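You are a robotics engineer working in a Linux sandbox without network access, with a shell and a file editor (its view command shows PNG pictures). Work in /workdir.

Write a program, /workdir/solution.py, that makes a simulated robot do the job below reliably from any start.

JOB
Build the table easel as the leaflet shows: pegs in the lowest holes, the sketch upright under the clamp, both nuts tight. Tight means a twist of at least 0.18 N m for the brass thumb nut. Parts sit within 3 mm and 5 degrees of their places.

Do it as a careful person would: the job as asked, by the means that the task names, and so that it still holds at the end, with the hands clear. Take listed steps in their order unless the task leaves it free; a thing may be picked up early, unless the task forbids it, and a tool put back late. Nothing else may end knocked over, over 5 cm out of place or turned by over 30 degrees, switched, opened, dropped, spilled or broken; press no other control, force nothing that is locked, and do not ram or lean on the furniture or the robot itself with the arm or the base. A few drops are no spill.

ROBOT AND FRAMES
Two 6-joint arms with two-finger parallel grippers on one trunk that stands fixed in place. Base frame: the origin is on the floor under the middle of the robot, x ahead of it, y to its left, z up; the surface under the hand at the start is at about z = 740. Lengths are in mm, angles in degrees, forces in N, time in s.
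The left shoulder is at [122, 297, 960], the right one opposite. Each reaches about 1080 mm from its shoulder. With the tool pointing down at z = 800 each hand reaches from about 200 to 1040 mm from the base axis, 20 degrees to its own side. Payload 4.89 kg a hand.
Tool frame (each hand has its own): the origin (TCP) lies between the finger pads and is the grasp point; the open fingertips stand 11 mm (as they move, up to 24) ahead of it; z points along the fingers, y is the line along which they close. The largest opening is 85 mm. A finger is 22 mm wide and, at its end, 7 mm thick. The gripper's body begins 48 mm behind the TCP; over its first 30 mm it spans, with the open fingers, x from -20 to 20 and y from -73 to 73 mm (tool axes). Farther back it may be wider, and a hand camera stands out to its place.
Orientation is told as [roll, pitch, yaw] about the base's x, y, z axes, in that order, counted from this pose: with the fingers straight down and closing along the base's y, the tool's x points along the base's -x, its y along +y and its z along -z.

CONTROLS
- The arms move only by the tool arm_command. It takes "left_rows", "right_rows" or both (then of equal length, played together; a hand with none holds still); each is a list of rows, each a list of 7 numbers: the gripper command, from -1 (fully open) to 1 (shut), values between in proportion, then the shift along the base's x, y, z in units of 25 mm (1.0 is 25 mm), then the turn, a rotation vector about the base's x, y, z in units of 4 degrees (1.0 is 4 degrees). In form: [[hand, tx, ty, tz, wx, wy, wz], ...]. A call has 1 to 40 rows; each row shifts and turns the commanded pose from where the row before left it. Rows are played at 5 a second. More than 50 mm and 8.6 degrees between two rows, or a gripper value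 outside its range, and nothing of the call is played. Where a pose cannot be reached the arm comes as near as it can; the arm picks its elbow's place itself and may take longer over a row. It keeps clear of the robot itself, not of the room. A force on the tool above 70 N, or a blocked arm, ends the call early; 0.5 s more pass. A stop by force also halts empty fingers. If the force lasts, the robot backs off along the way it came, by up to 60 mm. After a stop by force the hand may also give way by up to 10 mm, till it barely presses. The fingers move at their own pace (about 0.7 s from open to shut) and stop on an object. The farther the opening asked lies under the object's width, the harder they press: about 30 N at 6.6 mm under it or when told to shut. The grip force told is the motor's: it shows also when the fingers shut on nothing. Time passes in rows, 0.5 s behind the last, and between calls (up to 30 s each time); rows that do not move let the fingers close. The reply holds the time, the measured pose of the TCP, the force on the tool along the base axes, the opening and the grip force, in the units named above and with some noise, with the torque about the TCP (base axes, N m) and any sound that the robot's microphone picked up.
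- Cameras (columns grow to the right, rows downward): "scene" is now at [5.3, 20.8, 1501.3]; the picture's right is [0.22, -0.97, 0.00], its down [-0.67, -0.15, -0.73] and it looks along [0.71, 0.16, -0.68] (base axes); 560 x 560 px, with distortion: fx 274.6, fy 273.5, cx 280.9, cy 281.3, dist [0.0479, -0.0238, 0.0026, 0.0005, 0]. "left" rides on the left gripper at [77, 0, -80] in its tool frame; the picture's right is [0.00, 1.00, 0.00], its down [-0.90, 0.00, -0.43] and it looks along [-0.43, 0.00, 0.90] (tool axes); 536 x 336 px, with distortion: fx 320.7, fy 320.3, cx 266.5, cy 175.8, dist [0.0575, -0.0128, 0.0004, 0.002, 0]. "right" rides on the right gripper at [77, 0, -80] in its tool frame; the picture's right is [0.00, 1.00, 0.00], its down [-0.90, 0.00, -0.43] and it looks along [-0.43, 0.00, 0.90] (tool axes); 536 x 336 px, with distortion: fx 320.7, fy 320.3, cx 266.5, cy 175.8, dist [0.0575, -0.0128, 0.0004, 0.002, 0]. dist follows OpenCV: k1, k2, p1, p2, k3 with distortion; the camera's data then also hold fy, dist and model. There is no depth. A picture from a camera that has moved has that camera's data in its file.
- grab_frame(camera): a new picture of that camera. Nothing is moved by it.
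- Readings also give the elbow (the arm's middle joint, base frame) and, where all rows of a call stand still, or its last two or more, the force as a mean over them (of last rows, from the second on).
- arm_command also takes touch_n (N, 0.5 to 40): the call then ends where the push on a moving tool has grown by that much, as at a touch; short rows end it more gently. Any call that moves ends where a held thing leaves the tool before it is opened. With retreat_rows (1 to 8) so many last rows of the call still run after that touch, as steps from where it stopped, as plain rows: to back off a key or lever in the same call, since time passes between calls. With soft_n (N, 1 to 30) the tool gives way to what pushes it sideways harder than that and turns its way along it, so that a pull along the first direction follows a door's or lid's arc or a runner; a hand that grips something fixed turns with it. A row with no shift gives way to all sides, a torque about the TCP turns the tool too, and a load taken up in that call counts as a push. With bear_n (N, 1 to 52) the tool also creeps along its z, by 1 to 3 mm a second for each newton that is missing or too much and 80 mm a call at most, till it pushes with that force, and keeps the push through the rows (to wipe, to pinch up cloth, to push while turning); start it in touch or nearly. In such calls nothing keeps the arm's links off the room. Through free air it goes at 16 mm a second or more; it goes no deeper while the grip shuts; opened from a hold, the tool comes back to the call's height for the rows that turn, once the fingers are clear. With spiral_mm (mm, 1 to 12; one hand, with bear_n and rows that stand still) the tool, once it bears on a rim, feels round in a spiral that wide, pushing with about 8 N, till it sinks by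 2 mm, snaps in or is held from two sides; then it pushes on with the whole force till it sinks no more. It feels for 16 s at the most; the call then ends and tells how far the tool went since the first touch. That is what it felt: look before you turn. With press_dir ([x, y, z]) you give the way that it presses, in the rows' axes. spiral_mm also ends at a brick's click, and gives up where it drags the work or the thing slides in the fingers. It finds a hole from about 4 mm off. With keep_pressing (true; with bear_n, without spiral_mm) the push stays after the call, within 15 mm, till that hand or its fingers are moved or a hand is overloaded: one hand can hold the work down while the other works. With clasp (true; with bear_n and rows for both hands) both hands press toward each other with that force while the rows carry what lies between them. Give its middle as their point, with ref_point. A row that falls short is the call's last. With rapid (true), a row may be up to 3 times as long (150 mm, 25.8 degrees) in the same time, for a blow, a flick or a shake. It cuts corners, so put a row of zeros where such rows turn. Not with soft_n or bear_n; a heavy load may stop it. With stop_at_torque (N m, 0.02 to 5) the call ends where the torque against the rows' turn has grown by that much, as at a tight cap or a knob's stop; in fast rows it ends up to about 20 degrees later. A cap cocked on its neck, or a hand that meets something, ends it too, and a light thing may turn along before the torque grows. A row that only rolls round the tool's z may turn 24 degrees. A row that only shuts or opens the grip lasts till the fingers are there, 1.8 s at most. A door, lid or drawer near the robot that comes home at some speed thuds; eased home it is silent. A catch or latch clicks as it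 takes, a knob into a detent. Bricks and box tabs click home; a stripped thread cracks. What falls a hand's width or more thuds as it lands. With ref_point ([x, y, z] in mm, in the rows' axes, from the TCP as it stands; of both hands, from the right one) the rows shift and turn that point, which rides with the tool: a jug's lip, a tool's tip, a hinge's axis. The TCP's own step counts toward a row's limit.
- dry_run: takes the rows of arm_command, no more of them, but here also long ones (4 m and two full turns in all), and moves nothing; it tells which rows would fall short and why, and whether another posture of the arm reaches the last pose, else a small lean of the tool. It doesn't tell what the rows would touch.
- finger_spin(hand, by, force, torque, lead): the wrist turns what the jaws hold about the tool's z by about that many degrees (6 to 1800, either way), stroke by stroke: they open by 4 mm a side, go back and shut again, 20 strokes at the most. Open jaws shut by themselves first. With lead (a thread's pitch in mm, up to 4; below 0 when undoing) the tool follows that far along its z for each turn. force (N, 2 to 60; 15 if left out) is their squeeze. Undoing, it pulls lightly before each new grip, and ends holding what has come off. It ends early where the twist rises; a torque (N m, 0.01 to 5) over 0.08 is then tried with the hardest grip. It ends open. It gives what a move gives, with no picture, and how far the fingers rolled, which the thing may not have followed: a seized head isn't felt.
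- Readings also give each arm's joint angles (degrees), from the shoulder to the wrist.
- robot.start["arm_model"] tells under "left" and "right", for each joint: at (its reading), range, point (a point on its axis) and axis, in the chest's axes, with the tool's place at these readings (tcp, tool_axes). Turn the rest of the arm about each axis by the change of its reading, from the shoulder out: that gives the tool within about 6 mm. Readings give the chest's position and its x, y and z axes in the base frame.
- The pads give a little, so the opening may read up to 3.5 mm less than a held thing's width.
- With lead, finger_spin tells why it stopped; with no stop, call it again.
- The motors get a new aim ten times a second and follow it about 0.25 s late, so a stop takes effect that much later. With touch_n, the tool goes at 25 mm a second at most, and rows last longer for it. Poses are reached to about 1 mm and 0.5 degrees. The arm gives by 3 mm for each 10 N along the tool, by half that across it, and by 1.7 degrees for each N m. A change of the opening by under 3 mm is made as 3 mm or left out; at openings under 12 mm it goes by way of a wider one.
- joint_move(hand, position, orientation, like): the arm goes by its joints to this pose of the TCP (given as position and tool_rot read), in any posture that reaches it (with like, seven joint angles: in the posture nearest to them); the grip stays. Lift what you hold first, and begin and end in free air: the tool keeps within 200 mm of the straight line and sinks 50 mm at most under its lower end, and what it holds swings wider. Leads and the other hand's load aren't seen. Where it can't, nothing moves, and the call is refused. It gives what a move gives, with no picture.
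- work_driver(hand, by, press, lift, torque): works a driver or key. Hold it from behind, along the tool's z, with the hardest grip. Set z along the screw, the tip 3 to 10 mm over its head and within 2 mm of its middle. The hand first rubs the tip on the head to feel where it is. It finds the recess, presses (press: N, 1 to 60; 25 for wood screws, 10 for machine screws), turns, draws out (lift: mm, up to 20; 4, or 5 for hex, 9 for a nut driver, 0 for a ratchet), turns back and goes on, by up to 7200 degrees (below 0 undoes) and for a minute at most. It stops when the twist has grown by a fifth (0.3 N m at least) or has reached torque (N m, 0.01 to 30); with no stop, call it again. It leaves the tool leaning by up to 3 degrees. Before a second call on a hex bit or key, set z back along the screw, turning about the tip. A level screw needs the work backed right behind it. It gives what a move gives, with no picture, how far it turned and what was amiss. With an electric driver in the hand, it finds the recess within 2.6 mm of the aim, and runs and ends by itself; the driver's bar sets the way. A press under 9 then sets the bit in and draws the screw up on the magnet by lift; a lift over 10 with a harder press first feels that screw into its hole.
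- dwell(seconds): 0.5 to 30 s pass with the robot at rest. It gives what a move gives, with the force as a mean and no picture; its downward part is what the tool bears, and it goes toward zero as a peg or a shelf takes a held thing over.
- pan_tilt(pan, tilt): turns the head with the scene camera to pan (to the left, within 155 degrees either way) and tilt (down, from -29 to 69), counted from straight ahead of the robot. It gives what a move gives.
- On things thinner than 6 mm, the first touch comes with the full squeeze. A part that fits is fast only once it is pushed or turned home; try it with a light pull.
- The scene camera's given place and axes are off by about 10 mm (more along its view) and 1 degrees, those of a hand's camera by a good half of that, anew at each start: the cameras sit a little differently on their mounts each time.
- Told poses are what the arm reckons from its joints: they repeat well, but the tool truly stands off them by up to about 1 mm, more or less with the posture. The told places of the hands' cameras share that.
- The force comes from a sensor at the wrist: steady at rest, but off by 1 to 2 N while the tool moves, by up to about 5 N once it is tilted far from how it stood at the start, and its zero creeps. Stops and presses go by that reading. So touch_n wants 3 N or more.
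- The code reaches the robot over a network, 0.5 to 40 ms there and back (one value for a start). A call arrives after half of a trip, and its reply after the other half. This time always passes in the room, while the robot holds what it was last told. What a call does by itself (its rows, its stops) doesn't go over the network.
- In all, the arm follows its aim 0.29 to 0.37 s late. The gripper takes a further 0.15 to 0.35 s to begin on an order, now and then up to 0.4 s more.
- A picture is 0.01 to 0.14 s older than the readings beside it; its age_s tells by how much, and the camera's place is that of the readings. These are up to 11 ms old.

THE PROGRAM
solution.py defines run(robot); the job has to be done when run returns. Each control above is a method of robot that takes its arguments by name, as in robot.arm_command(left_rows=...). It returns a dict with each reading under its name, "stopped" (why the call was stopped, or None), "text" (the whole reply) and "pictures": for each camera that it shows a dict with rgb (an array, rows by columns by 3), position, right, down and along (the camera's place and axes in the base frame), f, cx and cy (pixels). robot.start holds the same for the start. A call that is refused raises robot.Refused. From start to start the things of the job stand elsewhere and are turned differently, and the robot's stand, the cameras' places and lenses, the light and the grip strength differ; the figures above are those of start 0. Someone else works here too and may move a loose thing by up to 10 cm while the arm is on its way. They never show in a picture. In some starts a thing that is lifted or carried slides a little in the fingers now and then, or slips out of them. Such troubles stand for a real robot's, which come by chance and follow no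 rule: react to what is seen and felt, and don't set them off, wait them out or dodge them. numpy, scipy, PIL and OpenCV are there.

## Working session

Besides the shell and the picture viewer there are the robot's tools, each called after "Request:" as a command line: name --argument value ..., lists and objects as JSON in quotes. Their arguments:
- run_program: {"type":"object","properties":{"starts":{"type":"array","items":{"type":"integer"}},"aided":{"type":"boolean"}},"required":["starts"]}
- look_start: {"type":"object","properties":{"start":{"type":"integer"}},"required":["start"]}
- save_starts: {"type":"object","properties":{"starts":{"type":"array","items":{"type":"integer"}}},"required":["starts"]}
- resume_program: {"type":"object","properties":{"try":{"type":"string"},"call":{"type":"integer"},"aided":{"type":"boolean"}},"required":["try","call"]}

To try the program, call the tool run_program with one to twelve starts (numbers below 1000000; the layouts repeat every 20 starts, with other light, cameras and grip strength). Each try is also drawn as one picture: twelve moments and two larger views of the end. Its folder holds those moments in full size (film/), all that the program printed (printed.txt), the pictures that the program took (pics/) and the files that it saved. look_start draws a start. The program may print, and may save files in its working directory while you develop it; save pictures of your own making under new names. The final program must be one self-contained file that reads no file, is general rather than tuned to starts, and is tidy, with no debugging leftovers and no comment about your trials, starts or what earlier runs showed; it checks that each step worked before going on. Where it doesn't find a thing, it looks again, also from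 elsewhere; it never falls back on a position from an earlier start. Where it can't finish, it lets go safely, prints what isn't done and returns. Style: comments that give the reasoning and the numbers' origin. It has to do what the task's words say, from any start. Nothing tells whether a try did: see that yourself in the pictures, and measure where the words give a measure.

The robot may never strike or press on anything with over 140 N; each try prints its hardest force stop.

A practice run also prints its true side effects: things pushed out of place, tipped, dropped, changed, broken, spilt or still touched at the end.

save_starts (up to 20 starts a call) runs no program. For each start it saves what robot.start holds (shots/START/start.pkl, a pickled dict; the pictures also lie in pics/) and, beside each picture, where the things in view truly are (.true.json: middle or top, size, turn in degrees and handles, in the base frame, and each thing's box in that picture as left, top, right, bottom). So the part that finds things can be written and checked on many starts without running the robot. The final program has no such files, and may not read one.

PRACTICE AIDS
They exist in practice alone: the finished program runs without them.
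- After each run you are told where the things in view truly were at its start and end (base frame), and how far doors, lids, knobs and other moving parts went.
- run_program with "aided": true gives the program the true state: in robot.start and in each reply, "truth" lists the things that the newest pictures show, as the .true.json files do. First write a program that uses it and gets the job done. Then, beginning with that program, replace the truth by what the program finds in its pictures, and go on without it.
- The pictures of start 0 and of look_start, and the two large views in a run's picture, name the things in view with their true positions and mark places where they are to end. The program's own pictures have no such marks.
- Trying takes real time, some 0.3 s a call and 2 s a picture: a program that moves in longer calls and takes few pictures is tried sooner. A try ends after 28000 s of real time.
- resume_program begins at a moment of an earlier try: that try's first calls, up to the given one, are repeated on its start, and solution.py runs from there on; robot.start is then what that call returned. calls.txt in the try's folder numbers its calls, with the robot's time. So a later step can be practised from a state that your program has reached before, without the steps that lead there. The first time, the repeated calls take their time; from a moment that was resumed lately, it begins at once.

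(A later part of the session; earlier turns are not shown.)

```bash
cd /workdir/dev; wc -l p*.py x_dev.py; cat p9_job.py
```

```text
    90 p1_geometry.py
    99 p2_shapes.py
   156 p3_parts.py
   151 p4_fit.py
   210 p5_arm.py
   180 p6_room.py
   254 p7_sight.py
   281 p8_hands.py
   761 p9_job.py
    34 x_dev.py
  2216 total


# ---------------------------------------------------------------------------
# The job.
# ---------------------------------------------------------------------------
# The leaflet's steps: each part, and its place in the base's frame.
STEPS = [("upright", FEET @ shift(side * SPAN)) for side in (1, -1)]
STEPS += [("peg", EASEL @ shift(side * SPAN, 8, LOW_HOLE) @ rx(90)) for side in (-1, 1)]
STEPS += [("ledge", EASEL @ shift(0, 0, LEDGE_Z)),
          ("canvas", EASEL @ shift(0, -16.5, LEDGE_Z + BOARD)),
          ("clamp", EASEL @ shift(0, 0, LEDGE_Z + BOARD + CANVAS[2])),
          ("rail", EASEL @ shift(0, 0, POST))]
STEPS += [(kind, EASEL @ shift(side * SPAN, 0, POST + BOARD + z)) for kind, z in (("washer", 0), ("nut", 2)) for side in (-1, 1)]
STEPS += [("cup", RECESS @ shift(0, 0, -11))]
COUNTS = collections.Counter(kind for kind, _ in STEPS)
MOVABLE = list(COUNTS)
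LIGHT = ("upright", "peg", "ledge", "clamp", "rail", "cup")     # these may be laid aside

# How a part goes home along its own z. gates: how far from its place it must pass a rim, the
# first where it meets its mates; stop: how far from its place the fingers must leave it;
# push: the force that shows that it is home, in N; looks: where it is held while the camera
# measures the mates, as (away from the camera, towards the front, over the first gate). A part
# hides what is under it, so it is held aside; a board so far that both studs show.
# safe: how far from its place its mates hold it, so that it may be let go and pressed on later;
# retreat: how far the hand backs straight off afterwards; at the top it has little reach left;
# doubt: how far short of its stop it counts as home. A washer any higher is on the stud's
# chamfer; a nut is meant to be, and its depth tells nothing.
Fitting = collections.namedtuple("Fitting", "gates stop push looks safe retreat doubt", defaults=[0, 45, 2.5])
FITTINGS = {
    "upright": Fitting([SOCKET_DEPTH], 0, 20, [(0, 0, 25), (0, 0, 5)], safe=10),
    "peg": Fitting([16], 0, 26, [(0, 0, 25), (0, 0, 5)], safe=11),
    "ledge": Fitting([STUD_TIP - LEDGE_Z, POST - LEDGE_Z], 0, 5, [(0, 42, 25)], safe=155),
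    "canvas": Fitting([6], 0, 3, [(0, 15, 25)]),
    "clamp": Fitting([49, 21, 6], 0, 6, [(0, 55, 25), (70, 55, 25)], safe=16.5),
    "rail": Fitting([STUD_TIP - POST], 0, 6, [(0, 40, 25), (70, 40, 25)], safe=12),
    "washer": Fitting([10], 5.3, 3, [(0, 0, 27), (24, 36, 14), (24, -36, 14), (22, 0, 14)], retreat=32, doubt=0.6),
    "nut": Fitting([8], 5.3, 3, [(0, 0, 27), (24, 24, 14), (24, -24, 14)], retreat=30, doubt=4.5),
    "cup": Fitting([11, 7], 0, 5, [(0, 0, 40)]),
}
# Where a part is tried again when it lands on a rim, in mm from the first aim. The narrowest
# lead-in, a stud's, catches it from 1.2 mm off, so these leave no gaps.
PROBES = [(0, 0)] + [(1.9 * np.cos(a), 1.9 * np.sin(a)) for a in np.radians([0, 180, 60, 240, 120, 300])]
RUN_DOWN = 5 * 360      # a nut has 6 mm to go at a pitch of 1 mm; after this turn it is within 1 mm

# The camera's x, y (to the arm's own side) and height over the table, the tool's pitch and
# yaw, and the opening. Together the two arms' views cover the table from several sides.
SURVEY = [(560, 420, 540, 15, 0, 85), (730, 400, 500, -5, 0, 50), (780, 440, 450, 5, -75, 85),
          (680, 90, 490, -5, 0, 85), (540, 70, 520, 15, 0, 50), (620, 40, 450, 5, 70, 85)]
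# Close views of a thing: the tool's pitch and yaw, the distance for the base, and the opening.
CLOSE_UPS = [(0, 0, 400, 85), (-25, 70, 330, 60), (-30, 0, 280, 85), (-10, -45, 360, 60), (10, -90, 400, 85)]


class Job(Hands):
    def __init__(self, robot):
        super().__init__(robot)
        self.base = None
        self.block_x = None     # the way that the small parts' block points
        self.doubted = set()    # kinds that a hand has had trouble with: they may lie any way
        self.flaws = []         # what is built in, but not as it should be

    def built(self, kinds=None):
        return [t for t in self.things if t.place is not None and (kinds is None or t.kind in kinds)]

    def move_easel(self, move):
        for thing in self.built():
            thing.pose = move @ thing.pose

    def missing(self, kind):
        return COUNTS.get(kind, 1) - sum(t.kind == kind for t in self.things)

    # -- Looking ------------------------------------------------------------
    @contextlib.contextmanager
    def minding(self, things):
        """For a while, keep the arms clear of these too."""
        self.things += things
        try:
            yield
        finally:
            self.things = [t for t in self.things if t not in things]

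    def tour(self, round_number):
        """Views of the whole table; each further round takes them from other places. What
        stands there may be unknown, so the arms stay over the canvas and the leaflet."""
        dx, dy, dyaw = ((0, 0, 0), (-50, 70, 25), (20, -70, -25))[round_number % 3]
        views = []
        for arm in self.arms:
            self.park(arm)
        with self.minding([Thing("unknown", shift(x, 0, self.table), plain_shape((depth, 1600, height)))
                           for x, depth, height in ((600, 400, 140), (1100, 640, 275))]):
            for arm in self.arms:
                self.park(self.other(arm))
                for x, y, height, pitch, yaw, arm.opening in SURVEY:
                    tool = rz(arm.sign * (yaw + dyaw)) @ ry(pitch) @ DOWN
                    eye = np.array([x + dx, arm.sign * (y + dy), self.table + height])
                    views += self.view_from(arm, moved(tool, eye - (tool @ CAMERA)[:3, 3]))
        return views

    def view_from(self, arm, tool):
        """A list of one view, or of none if the arm cannot get there."""
        poses = self.route(arm, tool)
        return [] if poses is None or arm.play(poses) else [arm.look()]

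    def close_ups(self, arm, centre, scale=1.0):
        self.park(self.other(arm))
        views = []
        for pitch, yaw, distance, arm.opening in CLOSE_UPS:
            tool = rz(-arm.sign * yaw) @ ry(pitch) @ DOWN
            views += self.view_from(arm, moved(tool, centre - apply(tool @ CAMERA, (0, 0, scale * distance))))
        return views

    def first_sight(self, views):
        """Learn the table's tints, and the cameras' mounts from the base, which way round
        ever its edges fit best."""
        for arm in self.arms:
            # The table top is the least red thing in view, and fills about half of it.
            tints = np.vstack([v.tints()[~v.blind & (v.rgb[..., 0] < 250)] for v in views if v.arm is arm])
            arm.teal = np.median(tints[tints[:, 0] < np.percentile(tints[:, 0], 15) + 0.1], 0)

        def best(arm, guesses):
            results = []
            for guess in guesses:
                arm.mount = CAMERA
                results.append((*calibrate(arm, [v for v in views if v.arm is arm], guess), arm.mount))
            return max(results, key=lambda result: result[1], default=(None, 0, CAMERA))

        # A camera that sees little of the base may settle on wrong edges, so it starts once
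        # more from where the other one has found it.
        guesses = [place @ under for _, place, under in Plan(views, self.table).candidates("base", False)]
        results = [best(arm, guesses) for arm in self.arms]
        surer = max(results, key=lambda result: result[1])
        results = [result if result is surer else max(result, best(arm, surer[:1]), key=lambda result: result[1])
                   for arm, result in zip(self.arms, results)] if guesses else results
        log("first sight", min(r[1] for r in results), [(untwist(inv(CAMERA) @ m), b[2, 3], e) for b, e, m in results])  #DEV
        if min(edges for _, edges, _ in results) < 0.65 or gap(results[0][0], results[1][0])[0] > 10:
            raise Trouble("the base is not in sight")
        for arm, (_, _, mount) in zip(self.arms, results):
            arm.mount = mount
        for view in views:
            view.hang()
        self.table = np.mean([base[2, 3] for base, _, _ in results])
        self.base = Thing("base", surer[0])
        self.base.place = shift()
        self.things = [self.base]

    def survey(self, round_number):
        """Find the easel and all loose things anew: from afar those that lie as the kit is
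        laid out, and then the others close up."""
        views = self.tour(round_number)
        if self.base is None:
            self.first_sight(views)
        plan = Plan(views, self.table)
        if self.top is None:
            self.top = plan.top
        self.find_easel(plan)
        self.things = self.built() + self.loose("holder")
        for thing in self.built():
            plan.strike_out(thing)
        for kind in (k for k in LOOKS if k not in self.doubted and LOOKS[k][0] != BRASS):
            for _ in range(self.missing(kind)):
                for merit, _, pose in plan.find(kind, self.solids())[:1]:
                    log("  found", kind, "%.2f" % merit, pose[:3, 3], round(heading(pose[:3, 0])))  #DEV
                    # Of the leaflet, only the foot is sought by colour.
                    if merit > {"leaflet": 0.3, "block": 0.45}.get(kind, 0.6):
                        self.add(plan, kind, pose)
        for kind in (k for k in LOOKS if k in MOVABLE):
            while self.missing(kind) and self.hunt(plan, kind):
                pass

    def find_easel(self, plan):
        fits = []
        for guess in [self.base.pose] + [place @ under for _, place, under in plan.candidates("base", False)]:
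            parts = [Thing(t.kind, guess @ t.place) for t in self.built()]
            move, edges = fit(plan.views, parts, guess, FROM_AFAR, (), (14, 8, 4, 2.5))
            fits.append((edges, move @ guess))
        edges, pose = max(fits, key=lambda found: found[0])
        log("  found easel", edges, pose[:3, 3])  #DEV
        if edges < 0.4:
            raise Trouble("the easel is not in sight")
        self.move_easel(pose @ inv(self.base.pose))

    def add(self, plan, kind, pose):
        """Take note of a found thing, and of those whose places go with it."""
        if kind == "block":     # its edges are the same both ways round, but not its brass, while it has all
            if self.block_x is None:
                self.block_x = max((pose, pose @ rz(180)), key=lambda T: sum(
                    plan.brass(T @ seat) for seat in SEATS["nut"] + SEATS["washer"]))[:3, 0]
            pose = pose if pose[:3, 0] @ self.block_x > 0 else pose @ rz(180)
        self.things = [t for t in self.things if not t.kind == kind == "holder"] + [Thing(kind, pose)]
        plan.strike_out(self.things[-1])
        if kind == "canvas" and 4 < pose[2, 3] - self.table < 12 and pose[2, 2] > 0.99:
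            self.add(plan, "holder", moved(pose, (0, 0, -8)))
        for small, seat in ((k, pose @ seat) for k in SEATS for seat in SEATS[k] if kind == "block"):
            move, edges = fit(plan.views, [Thing(small, seat)], seat, (2, 2, 1e-3, 1e-3, 1e-3, 1e-3), self.solids())
            log("  seat", small, edges, plan.brass(seat))  #DEV
            seated = edges > 0.7 if small == "peg" else plan.brass(seat) > 0.35 and small not in self.doubted
            if seated and self.missing(small):
                self.add(plan, small, move @ seat)

    def hunt(self, plan, kind):
        """Look closely where the far views show something like a thing; True if it is one."""
        leads = [(merit, Thing(kind, pose), [moved(place, (0, 0, self.table - place[2, 3]))])
                 for merit, place, pose in plan.find(kind, self.solids(), anywhere=True)[:4] if merit > 0.3]
        # A peg that lies on the block is as dark as it, and only its edges can show it.
        leads += [(0, Thing("block", t.pose), [t.pose @ shift(x, y) for x in range(-90, 91, 12) for y in range(-42, 43, 12)])
                  for t in self.loose("block") if kind == "peg"]
        for merit, suspect, places in leads:
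            pose, views = suspect.pose, []
            arms = sorted(self.arms, key=lambda a: -a.sign * pose[1, 3])
            with self.minding([suspect]):
                for scale, arm in itertools.product((0.6 if suspect.kind in ROUND else 0.9, 1.15), arms):
                    if len(views) < 3:
                        views += self.close_ups(arm, suspect.middle(), scale)
            log("  hunt", kind, merit, suspect.middle(), len(views))  #DEV
            if len(views) > 1:
                merit, pose = locate(views, kind, places, self.solids())
                log("    close", merit, Thing(kind, pose).middle(), "tilt", np.degrees(np.arccos(pose[2, 2].clip(-1, 1))))  #DEV
                shot("hunt_" + kind, views[0], [Thing(kind, pose)], self.solids())  #DEV
            if merit > (0.62 if len(views) > 1 else 0.75):
                self.add(plan, kind, pose)
                return True
        return False

    def measure(self):
        """Close views of the base fix each camera's mount more exactly than the far ones."""
        heights = []
        for arm in self.arms:
            views, mount = self.close_ups(arm, apply(self.base.pose, (0, 0, 30))), arm.mount
            pose, edges = calibrate(arm, views, self.base.pose, self.solids([self.base]))
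            log("measure", arm.side, len(views), edges, untwist(inv(CAMERA) @ arm.mount), pose[:3, 3], heading(pose[:3, 0]))  #DEV
            if edges < 0.6:
                arm.mount = mount
                raise Trouble("the base is not where it was")
            self.base.pose = pose
            heights.append(pose[2, 3])
        for thing in self.things:
            thing.pose = moved(thing.pose, (0, 0, np.mean(heights) - (pose[2, 3] if thing is self.base else self.table)))
        self.table = np.mean(heights)

    # -- Planning -----------------------------------------------------------
    def station(self, goal, tool, fitting, look=(0, 0, 25)):
        """The tool's pose for one of a fitting's looks; tool is its pose in the part's frame."""
        lengthwise, aside, height = look
        T = goal @ shift(0, 0, fitting.gates[0] + height) @ tool
        front = T[:3, 1] * (-1 if T[:3, 1] @ self.base.pose[:3, 1] > 0 else 1)
        return moved(T, aside * front + lengthwise * np.cross(T[:3, 1], goal[:3, 2]))

    def seatings(self, thing, place):
        """The arms and grips that can seat a thing, each with its best turn of the place."""
        fitting = FITTINGS[thing.kind]
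        found = {}
        # The other hand holds the base against a peg, which it cannot if the arms cross.
        for arm in (a for a in self.arms if thing.kind != "peg" or a.sign * place[0, 3] < 0):
            obstacles = self.obstacles(arm, [thing], [self.other(arm).rest])

            def merit(goal, grip):
                way_in = [self.station(goal, grip.tool, fitting, fitting.looks[0])]
< truncated lines 268-497 >
...p(step, 2.5, np.clip(fitting.gates[0] / 4, 2.5, 18))
            # The arm bends by 0.15 mm a newton sideways; under 1.5 N and 0.08 N m the readings
            # are noise. A part that jams is eased by 4 degrees a N m, twice the arm's own give.
            give = np.where(np.abs(force[:2]) > 1.5, 0.15 * force[:2], 0)
            ease = np.clip(4 * torque, -0.8, 0.8) * (np.abs(torque) > 0.08) * (inside and force[2] > 3)
            about = shift(*load[:3, 3])
            aim = moved(about @ turn(ease) @ inv(about) @ arm.aim, axes @ [*give, -step])
            stopped = arm.line(aim, 4.5, touch_n=push + 4)
            if stopped:
                log("    stopped", stopped, arm.force)  #DEV
                strains += 1
        return (inv(goal) @ arm.pose @ arm.load.held)[2, 3]

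    @staticmethod
    def feel(arm, goal, force, width):
        """Feel round in a spiral for the hole on whose rim the load bears; True if it sank."""
        felt = arm.play([arm.aim] * 5, bear_n=force, spiral_mm=width, press_dir=[float(v) for v in -goal[:3, 2]])
        log("  spiral", untwist(inv(goal) @ arm.pose @ arm.load.held), arm.force)  #DEV
        return "sank" in str(felt)

    def insert(self, arm, goal, fitting):
        """Press the load home; where it lands on a rim, lift it and try beside that spot."""
        thing, height = arm.load, fitting.gates[0] + 2
        for tries, (dx, dy) in enumerate(PROBES):
            across = arm.pose[:3, 1]
            aim = moved(goal, dx * np.cross(goal[:3, 2], across) + dy * across)
            arm.settle(aim @ shift(0, 0, height) @ inv(thing.held))
            idle = arm.force, arm.torque
            left = self.press(arm, aim, fitting, idle)
            # The shoulder over the cup's foot catches on the rim from 0.5 mm off.
            if thing.kind == "cup" and left > 4 and self.feel(arm, aim, 6, 2.5):
                left = self.press(arm, aim, fitting, idle)
            # Heights are good to 1.5 mm, so the same one again and again may well be the end.
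            if left < fitting.stop + fitting.doubt + 0.2 * tries:
                return
            log("  stuck", dx, dy, left)  #DEV
            height = left + 3
            if min(abs(left - gate) for gate in fitting.gates) > 4.5:
                break
            arm.line(moved(arm.pose, 3 * goal[:3, 2]))
        # It may only have slid in the fingers; and a board, if pulled, would take the uprights along.
        if left > fitting.safe:
            raise Trouble("the %s sticks %.0f mm short of its place" % (thing.kind, left))

    def drive(self, arm, goal, fitting):
        """Press a peg in. Its hole catches it from 0.7 mm off only, finer than the arm steps,
        so from the rim it is felt in."""
        arm.settle(goal @ shift(0, 0, fitting.gates[0] + 2) @ inv(arm.load.held))
        idle = arm.force, arm.torque
        if self.press(arm, goal, fitting, idle) > fitting.safe:
            if not self.feel(arm, goal, 8, 3.5) or self.press(arm, goal, fitting, idle) > fitting.safe:
                raise Trouble("the peg does not find its hole")

    def poke(self, arm, peg):
        """Push a peg on with the shut fingers' foremost corner. It may take 15 N, and at
        about that it slides in a weak grip."""
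        axis, start = peg[:3, 2], arm.aim
        corner = apply(start, (-10 * np.sign(start[:3, 0] @ axis), 0, 23))
        before = moved(start, apply(peg, (0, 0, 48 + 6)) - corner)
        arm.line(moved(start, 12 * axis))
        arm.jaws(0)
        if not arm.line(before, 5, touch_n=6):
            arm.line(moved(before, -30 * axis), 1.2, touch_n=20)
        log("  poked", untwist(inv(before) @ arm.pose), arm.force)  #DEV
        arm.line(moved(arm.pose, 14 * axis), 8)
        arm.line(moved(start, 12 * axis), 8)
        arm.jaws(26)

    def approach(self, arm, place):
        """Bring the load before its place, and return the pose that it is to end in."""
        thing, fitting = arm.load, FITTINGS[arm.load.kind]
        goal, views = self.base.pose @ place, []

        def station(*look):
            return self.station(goal, inv(thing.held), fitting, *look)

        self.travel(arm, station(fitting.looks[0]))
        if thing.kind == "peg":
            self.brace(self.other(arm), goal, inv(thing.held))
        goal, edges = self.line_up(arm, place, views)
        arm.way_out = station()
        for look in fitting.looks[1:]:
            poses = between(arm.aim, station(look), 12)
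            if self.room_along(arm, poses, self.obstacles(arm), close=True) > ENOUGH and not arm.play(poses + poses[-1:]):
                goal, edges = self.line_up(arm, place, views)
        # Other parts show by their depth that they are on their mates. A nut goes 1 mm deep only.
        if thing.kind == "nut" and edges < 0.45:
            raise Trouble("the stud is not seen well enough")
        if any(fitting.looks[-1][:2]):
            arm.line(station((0, 0, 10)), 12)
        return goal

    def inspect(self, arm, thing, goal):
        """The pose that a part is to end in, and how far it stands out of it, or None if it is
        not there: by a new picture, and if that does not show it, from other sides too."""
        thing.pose, views = goal, [arm.look()]
        if thing.kind == "peg":     # the push may have moved the base
            thing.pose = goal = self.sight_easel(views) @ goal
        for look_again in (False, True):
            if look_again:
                self.other(arm).back_out()
                views += self.close_ups(arm, thing.middle())
            pivot = goal @ shift(0, 0, thing.hull()[:, 2].mean())
            trials = [(height, *fit(views, [Thing(thing.kind, goal @ shift(0, 0, height))], pivot, (2, 2, 3, 1, 1, 1), self.solids([thing])))
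                      for height in (0, 5, 10)]
            height, move, edges = max(trials, key=lambda trial: trial[2] - 0.02 * trial[0])
            found = move @ goal @ shift(0, 0, height)
            log("  result", untwist(inv(goal) @ found), edges, [round(float(t[2]), 2) for t in trials])  #DEV
            shot("done_" + thing.kind, views[0], [t for t in self.built() if t is not thing] + [Thing(thing.kind, found)])  #DEV
            # In one picture, up to half of an absent part's edges fall on those of its mates.
            if edges > (0.47 if look_again else 0.6):
                return goal, (inv(goal) @ found)[2, 3]
        return goal, None

    def finish(self, arm, goal, fitting):
        """Tighten the load if it is a nut, else take the push off it, and let go.
        Returns False for a nut that is not tight."""
        tight = arm.load.kind != "nut" or self.screw(arm)
        if arm.load.kind != "nut":
            arm.line(moved(arm.pose, goal[:3, 2] * 0.5))
        self.let_go(arm, arm.pose @ shift(0, 0, -fitting.retreat))
        return tight

    def seat(self, arm):
        """Build the load in, let go, and make sure of it."""
        thing, fitting = arm.load, FITTINGS[arm.load.kind]
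        goal = self.approach(arm, arm.hold.place)
        (self.drive if thing.kind == "peg" else self.insert)(arm, goal, fitting)
        tool = inv(thing.held)
        self.make_sure(arm, thing, goal, tool, self.finish(arm, goal, fitting))

    def stand_by(self, arm, thing, tool):
        """Bring the open hand before a part on the easel, to where it backs off after seating it."""
        arm.opening = arm.hold.grip.width + 12
        self.travel(arm, thing.pose @ tool @ shift(0, 0, -FITTINGS[thing.kind].retreat))

    def fallen_home(self, kind, place):
        """Whether a missing part has dropped into its place; then it is made sure of like any other."""
        thing = Thing(kind, self.base.pose @ place)
        for hold in sorted(self.seatings(thing, place), key=lambda hold: -hold.merit)[:1]:
            arm, thing.pose = hold.arm, self.base.pose @ hold.place
            arm.hold = hold
            self.park(self.other(arm))
            with self.minding([thing]):
                self.stand_by(arm, thing, hold.grip.tool)
                goal, proud = self.inspect(arm, thing, thing.pose)
            if proud is not None:
                self.things.append(thing)
                self.make_sure(arm, thing, goal, hold.grip.tool, tight=kind != "nut")
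                return True
        return False

    def make_sure(self, arm, thing, goal, tool, tight):
        """Look at a part that is let go, and if it is short of its place, press it on where it
        is. Pictures tell that to 1.5 mm for a peg, else to 2.5 mm."""
        fitting, helper = FITTINGS[thing.kind], self.other(arm)
        for last in (False, False, True):
            goal, proud = self.inspect(arm, thing, goal)
            if proud is None:
                raise Trouble("the %s is not seen in its place" % thing.kind)
            thing.pose = goal @ shift(0, 0, max(proud, 0))
            # A washer that hangs on its stud's thread is run down by the nut.
            home = tight and (thing.turned > RUN_DOWN or proud < {"peg": 1.5, "washer": np.inf}.get(thing.kind, 2.5))
            if home or last:
                break
            log("  AGAIN", proud, tight)  #DEV
            if gap(arm.aim, thing.pose @ tool)[0] > fitting.retreat + 30:
                self.stand_by(arm, thing, tool)
            arm.way_out = arm.aim
            if thing.kind == "peg":
                if helper.way_out is None:
                    self.brace(helper, goal, tool)
                self.poke(arm, thing.pose)
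            # The hand stays turned as it is: after screwing, its joint may be at a stop.
            elif not arm.line(moved(arm.aim, (thing.pose @ tool - arm.aim)[:3, 3]), 5, touch_n=6):
                arm.jaws(0)
                arm.load, thing.held = thing, inv(tool)
                arm.hold, arm.gripped = arm.hold._replace(source=thing.pose), thing.held
                if thing.kind != "nut":
                    self.press(arm, goal, fitting._replace(push=fitting.push + 4), (arm.force, arm.torque))
                tight = self.finish(arm, goal, fitting)
            arm.back_out()
        if not tight or (proud > 3 and not home):
            self.flaws.append("a %s is %s" % (thing.kind, "%.0f mm short of its place" % proud if tight else "not tight"))
        thing.place = EASEL @ inv(FEET) @ arm.hold.place if thing.kind == "upright" else arm.hold.place
        for part in self.built():
            part.pose = self.base.pose @ part.place
        helper.back_out()
        self.park(helper)

    def screw(self, arm):
        """The nut is tightened to 0.28 N m, which leaves the sensor's 0.03 N m of noise three
        times over the 0.18 asked for. Returns whether that twist was reached. The turns tell
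        how far down the nut is; the hand's own height strays by 3 mm over the strokes."""
        nut = arm.load

        def spin(by, torque):
            reply = arm.read(arm.robot.finger_spin(hand=arm.side, by=by, force=20, torque=torque, lead=float(np.sign(by))))
            arm.aim = arm.pose
            nut.turned += reply["fingers rolled"]
            log("    spin", by, nut.turned, arm.width, arm.force, arm.torque)  #DEV
            if arm.width < arm.hold.grip.width - 3.5:
                arm.lost, nut.turned = True, 0
                raise Trouble("the nut has fallen off its stud")
            return "rose to the torque asked" in str(reply["stopped"])

        freed = False
        for _ in range(6):
            if spin(1800, 0.28):
                if nut.turned > RUN_DOWN or freed:
                    return True
                spin(-180, 0.6)     # a nut that binds high on its stud sits askew; a turn back frees it
                freed = True
        return False

    # -- After a mishap -----------------------------------------------------
    def clear_hands(self):
        """Back out of close quarters, and put down what a hand still holds."""
        for arm in self.arms:
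            if arm.lost:        # it is taken to lie under the hand until it is found again
                self.solids()
                thing, arm.load, arm.lost = arm.load, None, False
                thing.pose = moved(thing.pose, (0, 0, self.table - thing.outline()[:, 2].min()))
            if not arm.load and arm.opening == 0 and arm.width > 1:
                arm.jaws(arm.width + 12)
            arm.back_out()
        for arm in self.arms:
            if arm.load:
                self.park(self.other(arm))
                self.put_away(arm)

    def put_away(self, arm):
        """Set the load down as it lay before: where it came from, or on the bare table."""
        thing, hold = arm.load, arm.hold
        stand_in = Thing(thing.kind, hold.source)
        spots = itertools.chain([hold.source] * (thing.kind != "canvas"), self.free_spots(stand_in, [self.base.footprint(40)]))
        tried = []
        for spot in itertools.islice(spots, 400):
            if len(tried) < 3 and all(gap(spot, other)[0] > 80 for other in tried) and self.holds(thing, spot, [hold]):
                if self.set_down(arm, spot, doubt=True):
                    return
                tried.append(spot)
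        raise Trouble("there is no room to put the %s down" % thing.kind)


def run(robot):
    job = Job(robot)
    tasks = [("setting the base", job.place_base), ("measuring", job.measure), ("making room", job.prepare)]
    tasks += [("fitting the " + kind, functools.partial(job.build, kind, place)) for kind, place in STEPS]
    troubles, unsure = [], True
    DEV["W"], total = job, len(tasks)  #DEV
    if RESUME: del tasks[:restore(job, pickle.loads(base64.b64decode(RESUME)))]; unsure = False  #DEV
    while tasks and troubles.count(tasks[0]) < 6:
        try:
            if unsure:
                job.clear_hands()
                job.survey(len(troubles))
                unsure = False
                checkpoint(job, total - len(tasks))  #DEV
            tasks[0][1]()
            del tasks[0]
            checkpoint(job, total - len(tasks))  #DEV
            if total - len(tasks) >= STOP: return  #DEV
        except Exception as trouble:    # whatever it is, the remedy is to free the hands and look anew
            print("While %s: %s." % (tasks[0][0], trouble))
            log("TROUBLE", trouble, "" if isinstance(trouble, Trouble) else __import__("traceback").format_exc()); [shot("trouble", a.look(), [t for t in job.things if t.kind in SHAPES]) for a in job.arms if gap(a.pose, a.rest)[0] > 30]  #DEV
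            if STRICT: return  #DEV
            troubles, unsure = troubles + tasks[:1], True
            job.doubted.add(job.latest)
    for last_step in [job.clear_hands] + [functools.partial(job.park, arm) for arm in job.arms]:
        try:
            last_step()
        except (Trouble, robot.Refused) as trouble:
            print("While clearing the hands: %s." % trouble)
    undone = job.flaws + [name for name, _ in tasks]
    print("Not done: %s." % "; ".join(undone) if undone else "The easel is built.")
```

```bash
cd /workdir/dev; sed -n 262,500p p9_job.py
```

```text
                room = self.room_along(arm, way_in, obstacles, grip.width, close=True, enough=ENOUGH)
                if room >= ENOUGH:
                    way_out = [way_in[-1] @ shift(0, 0, -d) for d in (0, 20, fitting.retreat)]
                    room = min(room, self.room_along(arm, way_out, obstacles, grip.width + 12, close=True))
                return min(room, AMPLE) - AMPLE + self.ease(arm, way_in[0]) - 12 * rolled if room >= ENOUGH else -np.inf

            known = {}      # many pairs of grip and turn put the tool in the same pose
            for grip, way in itertools.product((g for g in grips(thing.kind) if g.builds), likenesses(thing.kind)):
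                key = ((way @ grip.tool).round(3) + 0).tobytes()
                if key not in known:
                    known[key] = merit(self.base.pose @ place @ way, grip)
                if known[key] - grip.cost > found.get((arm, grip), [-np.inf])[0]:
                    found[arm, grip] = Hold(known[key] - grip.cost, arm, grip, None, place @ way)
        return list(found.values())

    def best_way(self, kind, place):
        """The holds that can seat a part of that kind; and the best of them that can also
        take one where it lies, or None, with that part."""
        if not self.loose(kind):
            raise Trouble("no %s is in sight" % kind)
        among = self.seatings(self.loose(kind)[0], place)
        options = [(hold, thing) for thing in self.loose(kind) for hold in self.holds(thing, thing.pose, among)]
        return among, *max(options, key=lambda option: option[0].merit, default=(None, self.loose(kind)[0]))

    def rehearse(self, base_pose, skip=()):
        """Go through the steps in thought, with the base at that pose. Yields for each the
        room as it will then be and the result of best_way. The skipped things are left out."""
        stage = copy.copy(self)
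        stage.base = Thing("base", base_pose)
        stage.things = [stage.base] + [t for t in self.things if t is not self.base and t not in skip]
        for kind, place in STEPS:
            if stage.loose(kind):
                among, hold, thing = stage.best_way(kind, place)
                yield stage, among, hold, thing
                stage.things.remove(thing)
            stage.things.append(Thing(kind, base_pose @ place))
            stage.things[-1].place = place

    def base_spot(self):
        """Where to build: facing the robot and about 600 mm ahead, as the arms hardly reach
        the nuts beyond 700. Costs are in mm from there. Parts in the way can be laid aside;
        the block, the canvas and the leaflet stay where they are."""
        others = [(t, t.footprint()) for t in self.things if t is not self.base]
        wishes = [(shift(x, y, self.table) @ rz(yaw - 90), 0) for x in range(545, 730, 10)
                  for y in range(-220, 230, 10) for yaw in range(-30, 31, 10)] + [(self.base.pose, -60)]
        options = []
        for pose, cost in wishes:
            x, y, askew = pose[0, 3], pose[1, 3], abs(wrap(heading(pose[:3, 0]) + 90))
            cost += 0.5 * abs(x - 600) + 2 * max(x - 680, 0) + 0.2 * abs(y) + 0.5 * askew + 5 * max(askew - 30, 0)
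            centre, size, angle = Thing("base", pose).footprint()
            patch = centre, np.add(size, 0 if pose is self.base.pose else 30), angle
            in_way = [t for t, other in others if overlap(patch, other)]
            if inset(self.top, cv2.boxPoints((centre, size, angle))).min() > 3 and all(t.kind in LIGHT for t in in_way):
                options.append((cost + 40 * len(in_way), pose, in_way))
        best, tried = (np.inf, None, None), []
        for cost, pose, in_way in sorted(options, key=lambda option: option[0]):
            if cost >= best[0] or len(tried) == 14:
                break
            if all(distance + 2 * angle > 45 for distance, angle in (gap(pose, other) for other in tried)):
                tried.append(pose)
                # The pegs may push the base back by some 8 mm.
                for _, among, hold, thing in self.rehearse(pose @ shift(0, 8), in_way):
                    # A washer laid on the bare table is hard to take up again.
                    cost += 4 * max(-hold.merit - 6, 0) if hold else 1000 if not among else 150 if thing.kind == "washer" else 50
                    if cost >= best[0]:
                        break
                log("  spot", pose[:2, 3], round(heading(pose[:3, 0]) + 90), len(in_way), cost, thing.kind)  #DEV
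                best = min(best, (cost, pose, in_way), key=lambda option: option[0])
        if best[1] is None:
            raise Trouble("there is no room for the base")
        return best[1:]

    def place_base(self):
        pose, in_way = self.base_spot()
        for thing in in_way:
            if not self.shift_to(thing, self.free_spots(thing, [Thing("base", pose).footprint(40)])):
                raise Trouble("the %s cannot be laid aside" % thing.kind)
        if pose is not self.base.pose and not self.shift_to(self.base, [pose]):
            raise Trouble("the base cannot be moved")

    def prepare(self):
        """Move what the growing easel would bar from the hands, while it can still be had."""
        for stage, among, hold, thing in self.rehearse(self.base.pose):
            if hold is None and not stage.holds(thing, thing.pose):
                self.shift_to(thing, self.free_spots(thing, [self.base.footprint(40)]),
                              lambda spot: stage.holds(thing, spot, among))

    # -- Building -----------------------------------------------------------
    def build(self, kind, place):
        """Fetch a part and seat it. One that no grip takes straight there is first laid
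        down where one does, or freed of a neighbour."""
        if kind in self.doubted and self.missing(kind) and self.fallen_home(kind, place):
            return
        keep_off = [self.base.footprint(40)]
        for _ in range(4):
            among, hold, thing = self.best_way(kind, place)
            if hold:
                self.take(thing, hold)
                return self.seat(hold.arm)
            if not among:
                break
            if any(self.shift_to(thing, self.free_spots(thing, keep_off),
                                 lambda spot: self.holds(thing, spot, None if upside_down(thing) else among))
                   for thing in self.loose(kind)):
                continue
            neighbours = [t for thing in self.loose(kind) if not self.holds(thing, thing.pose) for t in self.loose()
                          if t is not thing and t.kind in LIGHT and self.holds(thing, thing.pose, but=[t])]
            if not any(self.shift_to(t, self.free_spots(t, keep_off + [t.footprint(30)])) for t in neighbours):
                break
        raise Trouble("no hand can bring a %s to its place" % kind)

    def brace(self, arm, goal, tool):
        """Press the base down for the other hand, which has that pose in a peg's frame: a peg
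        takes more force than the 6 N at which the base slides. With 48 N on the plate's front
        half, friction holds 40 N in line with the peg, and 20 N from the plate's far end."""
        fitting = FITTINGS["peg"]
        busy = [self.station(goal, tool, fitting), goal @ shift(0, 0, -15) @ tool, goal @ tool @ shift(0, 0, -fitting.retreat)]
        obstacles = self.obstacles(arm, [self.base], busy)
        with_base = self.obstacles(arm, (), busy)
        peg_x = apply(inv(self.base.pose), busy[0][:3, 3])[0]
        points = [(x, y) for x in (-108, -75, -45, -15, 15, 45, 75, 108) for y in (-55, -35, -12)
                  if np.hypot(*RECESS[:2, 3] - (x, y)) > 32]
        ways = itertools.product(points, (15, 30, 42), range(0, 360, 30), range(0, 360, 45))
        arm.opening, tried = 0, 0
        for (x, y), lean, towards, roll in sorted(ways, key=lambda way: abs(way[0][0] - peg_x) + 2 * way[1]):
            touch = self.base.pose @ shift(x, y, PLATE + lean / 5) @ rz(towards) @ ry(lean) @ rz(roll) @ shift(0, 0, 24) @ DOWN
            poses = [moved(touch, (0, 0, dz)) for dz in (10, 30, 50)]
            if self.room_along(arm, poses, obstacles, 0, enough=12) < 12 or self.room_along(arm, poses, with_base, 0) < 5:
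                continue
            # While the hand presses, its aim lies some 22 mm under the plate's top.
            if not self.guard_allows(arm, [poses[-1], touch, moved(touch, (0, 0, -22))], busy):
                continue
            poses, tried = self.route(arm, poses[-1]), tried + 1
            if poses is None and tried < 12:
                continue
            if poses is None or arm.play(poses):
                break
            log("  brace", round(peg_x), x, y, lean, towards, roll)  #DEV
            arm.way_out = arm.aim
            arm.line(moved(touch, (0, 0, 8)))
            arm.play([arm.aim] * 10, bear_n=48, press_dir=[0, 0, -1], keep_pressing=True)
            log("  braced", arm.pose[:3, 3] - touch[:3, 3], arm.force)  #DEV
            return
        raise Trouble("the free hand cannot hold the base")

    def sight_easel(self, views):
        """Find what is built so far in new pictures, and return how it has moved."""
        easel = self.built()
        self.move_easel(shift(0, 0, self.table - self.base.pose[2, 3]))

        def trial(x=0, y=0, yaw=0):
            start = self.base.pose @ shift(x, y) @ rz(yaw) @ inv(self.base.pose)
            parts = [Thing(t.kind, start @ t.pose) for t in easel]
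            move, edges = fit(views, parts, self.base.pose, CLOSE_UP, self.solids(easel), (14, 8, 4, 2.5))
            return move @ start, edges

        move, edges = trial()
        if edges < 0.55:    # a push or a nut's twist may have moved it farther than one fit reaches
            starts = itertools.product((-8, 0, 8), (-8, 0, 8), (-4, 0, 4))
            best = max(itertools.starmap(trial, starts), key=lambda found: found[1])
            move, edges = best if best[1] > edges + 0.1 else (move, edges)
        log("  easel", untwist(inv(self.base.pose) @ move @ self.base.pose), edges)  #DEV
        if edges < 0.4:
            shot("lost", views[-1], easel, self.solids(easel))  #DEV
            raise Trouble("the easel is not where it was")
        self.move_easel(move)
        return move

    def line_up(self, arm, place, views):
        """Measure the load and its mates in the same pictures, so that the camera's own
        errors cancel. Returns the pose that the load is to end in, and how well a mate is seen."""
        thing = arm.load
        views.append(arm.look())
        if self.in_hand(arm, views[-1]) < 0.3 and len(views) == 1:
            raise Trouble("the %s is not seen in the fingers" % thing.kind)
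        views[-1].load = placed(thing.shape, arm.pose @ thing.held)
        if len(views) == 1:
            self.sight_easel(views)
        mates = sorted(self.built(["upright"]), key=lambda t: gap(t.place, place)[0])
        if thing.kind in ("upright", "cup"):
            mates = [self.base]
        elif thing.kind in ROUND:
            mates = mates[:1]
        for mate in mates:
            # An upright may lean any way within its play, which is 3 mm at its top.
            pivot, sigma = (self.base.pose @ place, (1.5, 1.5, 1, 0.3, 0.3, 0.3)) if mate is self.base else \
                (mate.pose @ shift(0, 0, SOCKET_DEPTH / 2), (1.2, 1.2, 0.7, 0.6, 0.6, 0.3))
            move, edges = fit(views, [mate], pivot, sigma, self.solids([mate, thing]), (10, 5, 2.5))
            if thing.kind == "nut":
                # A stud is hard to see against its washer, but the washer's rim shows where it
                # is. The washer lies back by its 0.3 mm of play, unless it hangs on the thread.
                washer = Thing("washer", moved(mate.pose @ inv(mate.place) @ place @ shift(0, 0, -2), 0.3 * self.base.pose[:3, 1]))
                both = fit(views, [mate, washer], pivot, sigma, self.solids([mate, thing, *self.built(["washer"])]), (14, 8, 4, 2.5))
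                log("  stud alone", edges, "with washer", both[1])  #DEV
                move, edges = both if both[1] > min(edges, 0.55) else (move, edges)
            mate.pose = move @ mate.pose
            log("  mate", untwist(inv(pivot) @ move @ pivot), edges, "top", apply(inv(self.base.pose @ mate.place) @ mate.pose, (0, 0, POST)) - [0, 0, POST])  #DEV
        shot("line_" + thing.kind, views[-1], mates + [Thing(thing.kind, arm.pose @ thing.held)], self.solids(mates + [thing]))  #DEV
        one, two = (t.pose @ inv(t.place) @ place for t in (mates[0], mates[-1]))
        return one @ twist(untwist(inv(one) @ two) / 2), edges

    def press(self, arm, goal, fitting, idle):
        """Go along the goal's z until the push is reached, in short steps at the gates, and
        give way to what pushes or twists the load aside. idle: the force and torque in free
        air. Returns how far the load then is from its place."""
        axes, drag, strains = goal[:3, :3], 0, 0
        for _ in range(80):
            load = arm.pose @ arm.load.held
            left = (inv(goal) @ load)[2, 3]
            force = (arm.force - idle[0]) @ axes
            torque = arm.torque - idle[1] + np.cross(arm.pose[:3, 3] - load[:3, 3], arm.force - idle[0]) / 1000
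            log("    ", untwist(inv(goal) @ load), force, torque @ axes, arm.width)  #DEV
            # A snug part's drag is under 9 N at the first rim and grows by up to 2.5 N a mm.
            # At the end, 5 N more than the last drag show that the part is home.
            depth, at_end = fitting.gates[0] - 2 - left, left < fitting.stop + 1.5
            inside = depth > 0 and not at_end
            push = min(fitting.push, drag + 5 if at_end else 9 + 2.5 * max(depth, 0))
            strains += force[2] > push
            if strains > (3 if inside and arm.load.kind == "upright" else 0) or left < fitting.stop - (6 if fitting.stop else 3):
                break
            if load[:3, 2] @ axes[:, 2] < np.cos(np.radians(4)):    # no fit has that much play: it rides on a rim
                break
            drag = max(force[2], 0) if inside else drag
            step = min(left - gate - 1 for gate in fitting.gates + [-1] if left > gate - 5)
            step = 0 if force[2] > push else np.clip(step, 2.5, np.clip(fitting.gates[0] / 4, 2.5, 18))
            # The arm bends by 0.15 mm a newton sideways; under 1.5 N and 0.08 N m the readings
            # are noise. A part that jams is eased by 4 degrees a N m, twice the arm's own give.
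            give = np.where(np.abs(force[:2]) > 1.5, 0.15 * force[:2], 0)
            ease = np.clip(4 * torque, -0.8, 0.8) * (np.abs(torque) > 0.08) * (inside and force[2] > 3)
            about = shift(*load[:3, 3])
            aim = moved(about @ turn(ease) @ inv(about) @ arm.aim, axes @ [*give, -step])
            stopped = arm.line(aim, 4.5, touch_n=push + 4)
            if stopped:
                log("    stopped", stopped, arm.force)  #DEV
                strains += 1
        return (inv(goal) @ arm.pose @ arm.load.held)[2, 3]

    @staticmethod
    def feel(arm, goal, force, width):
```

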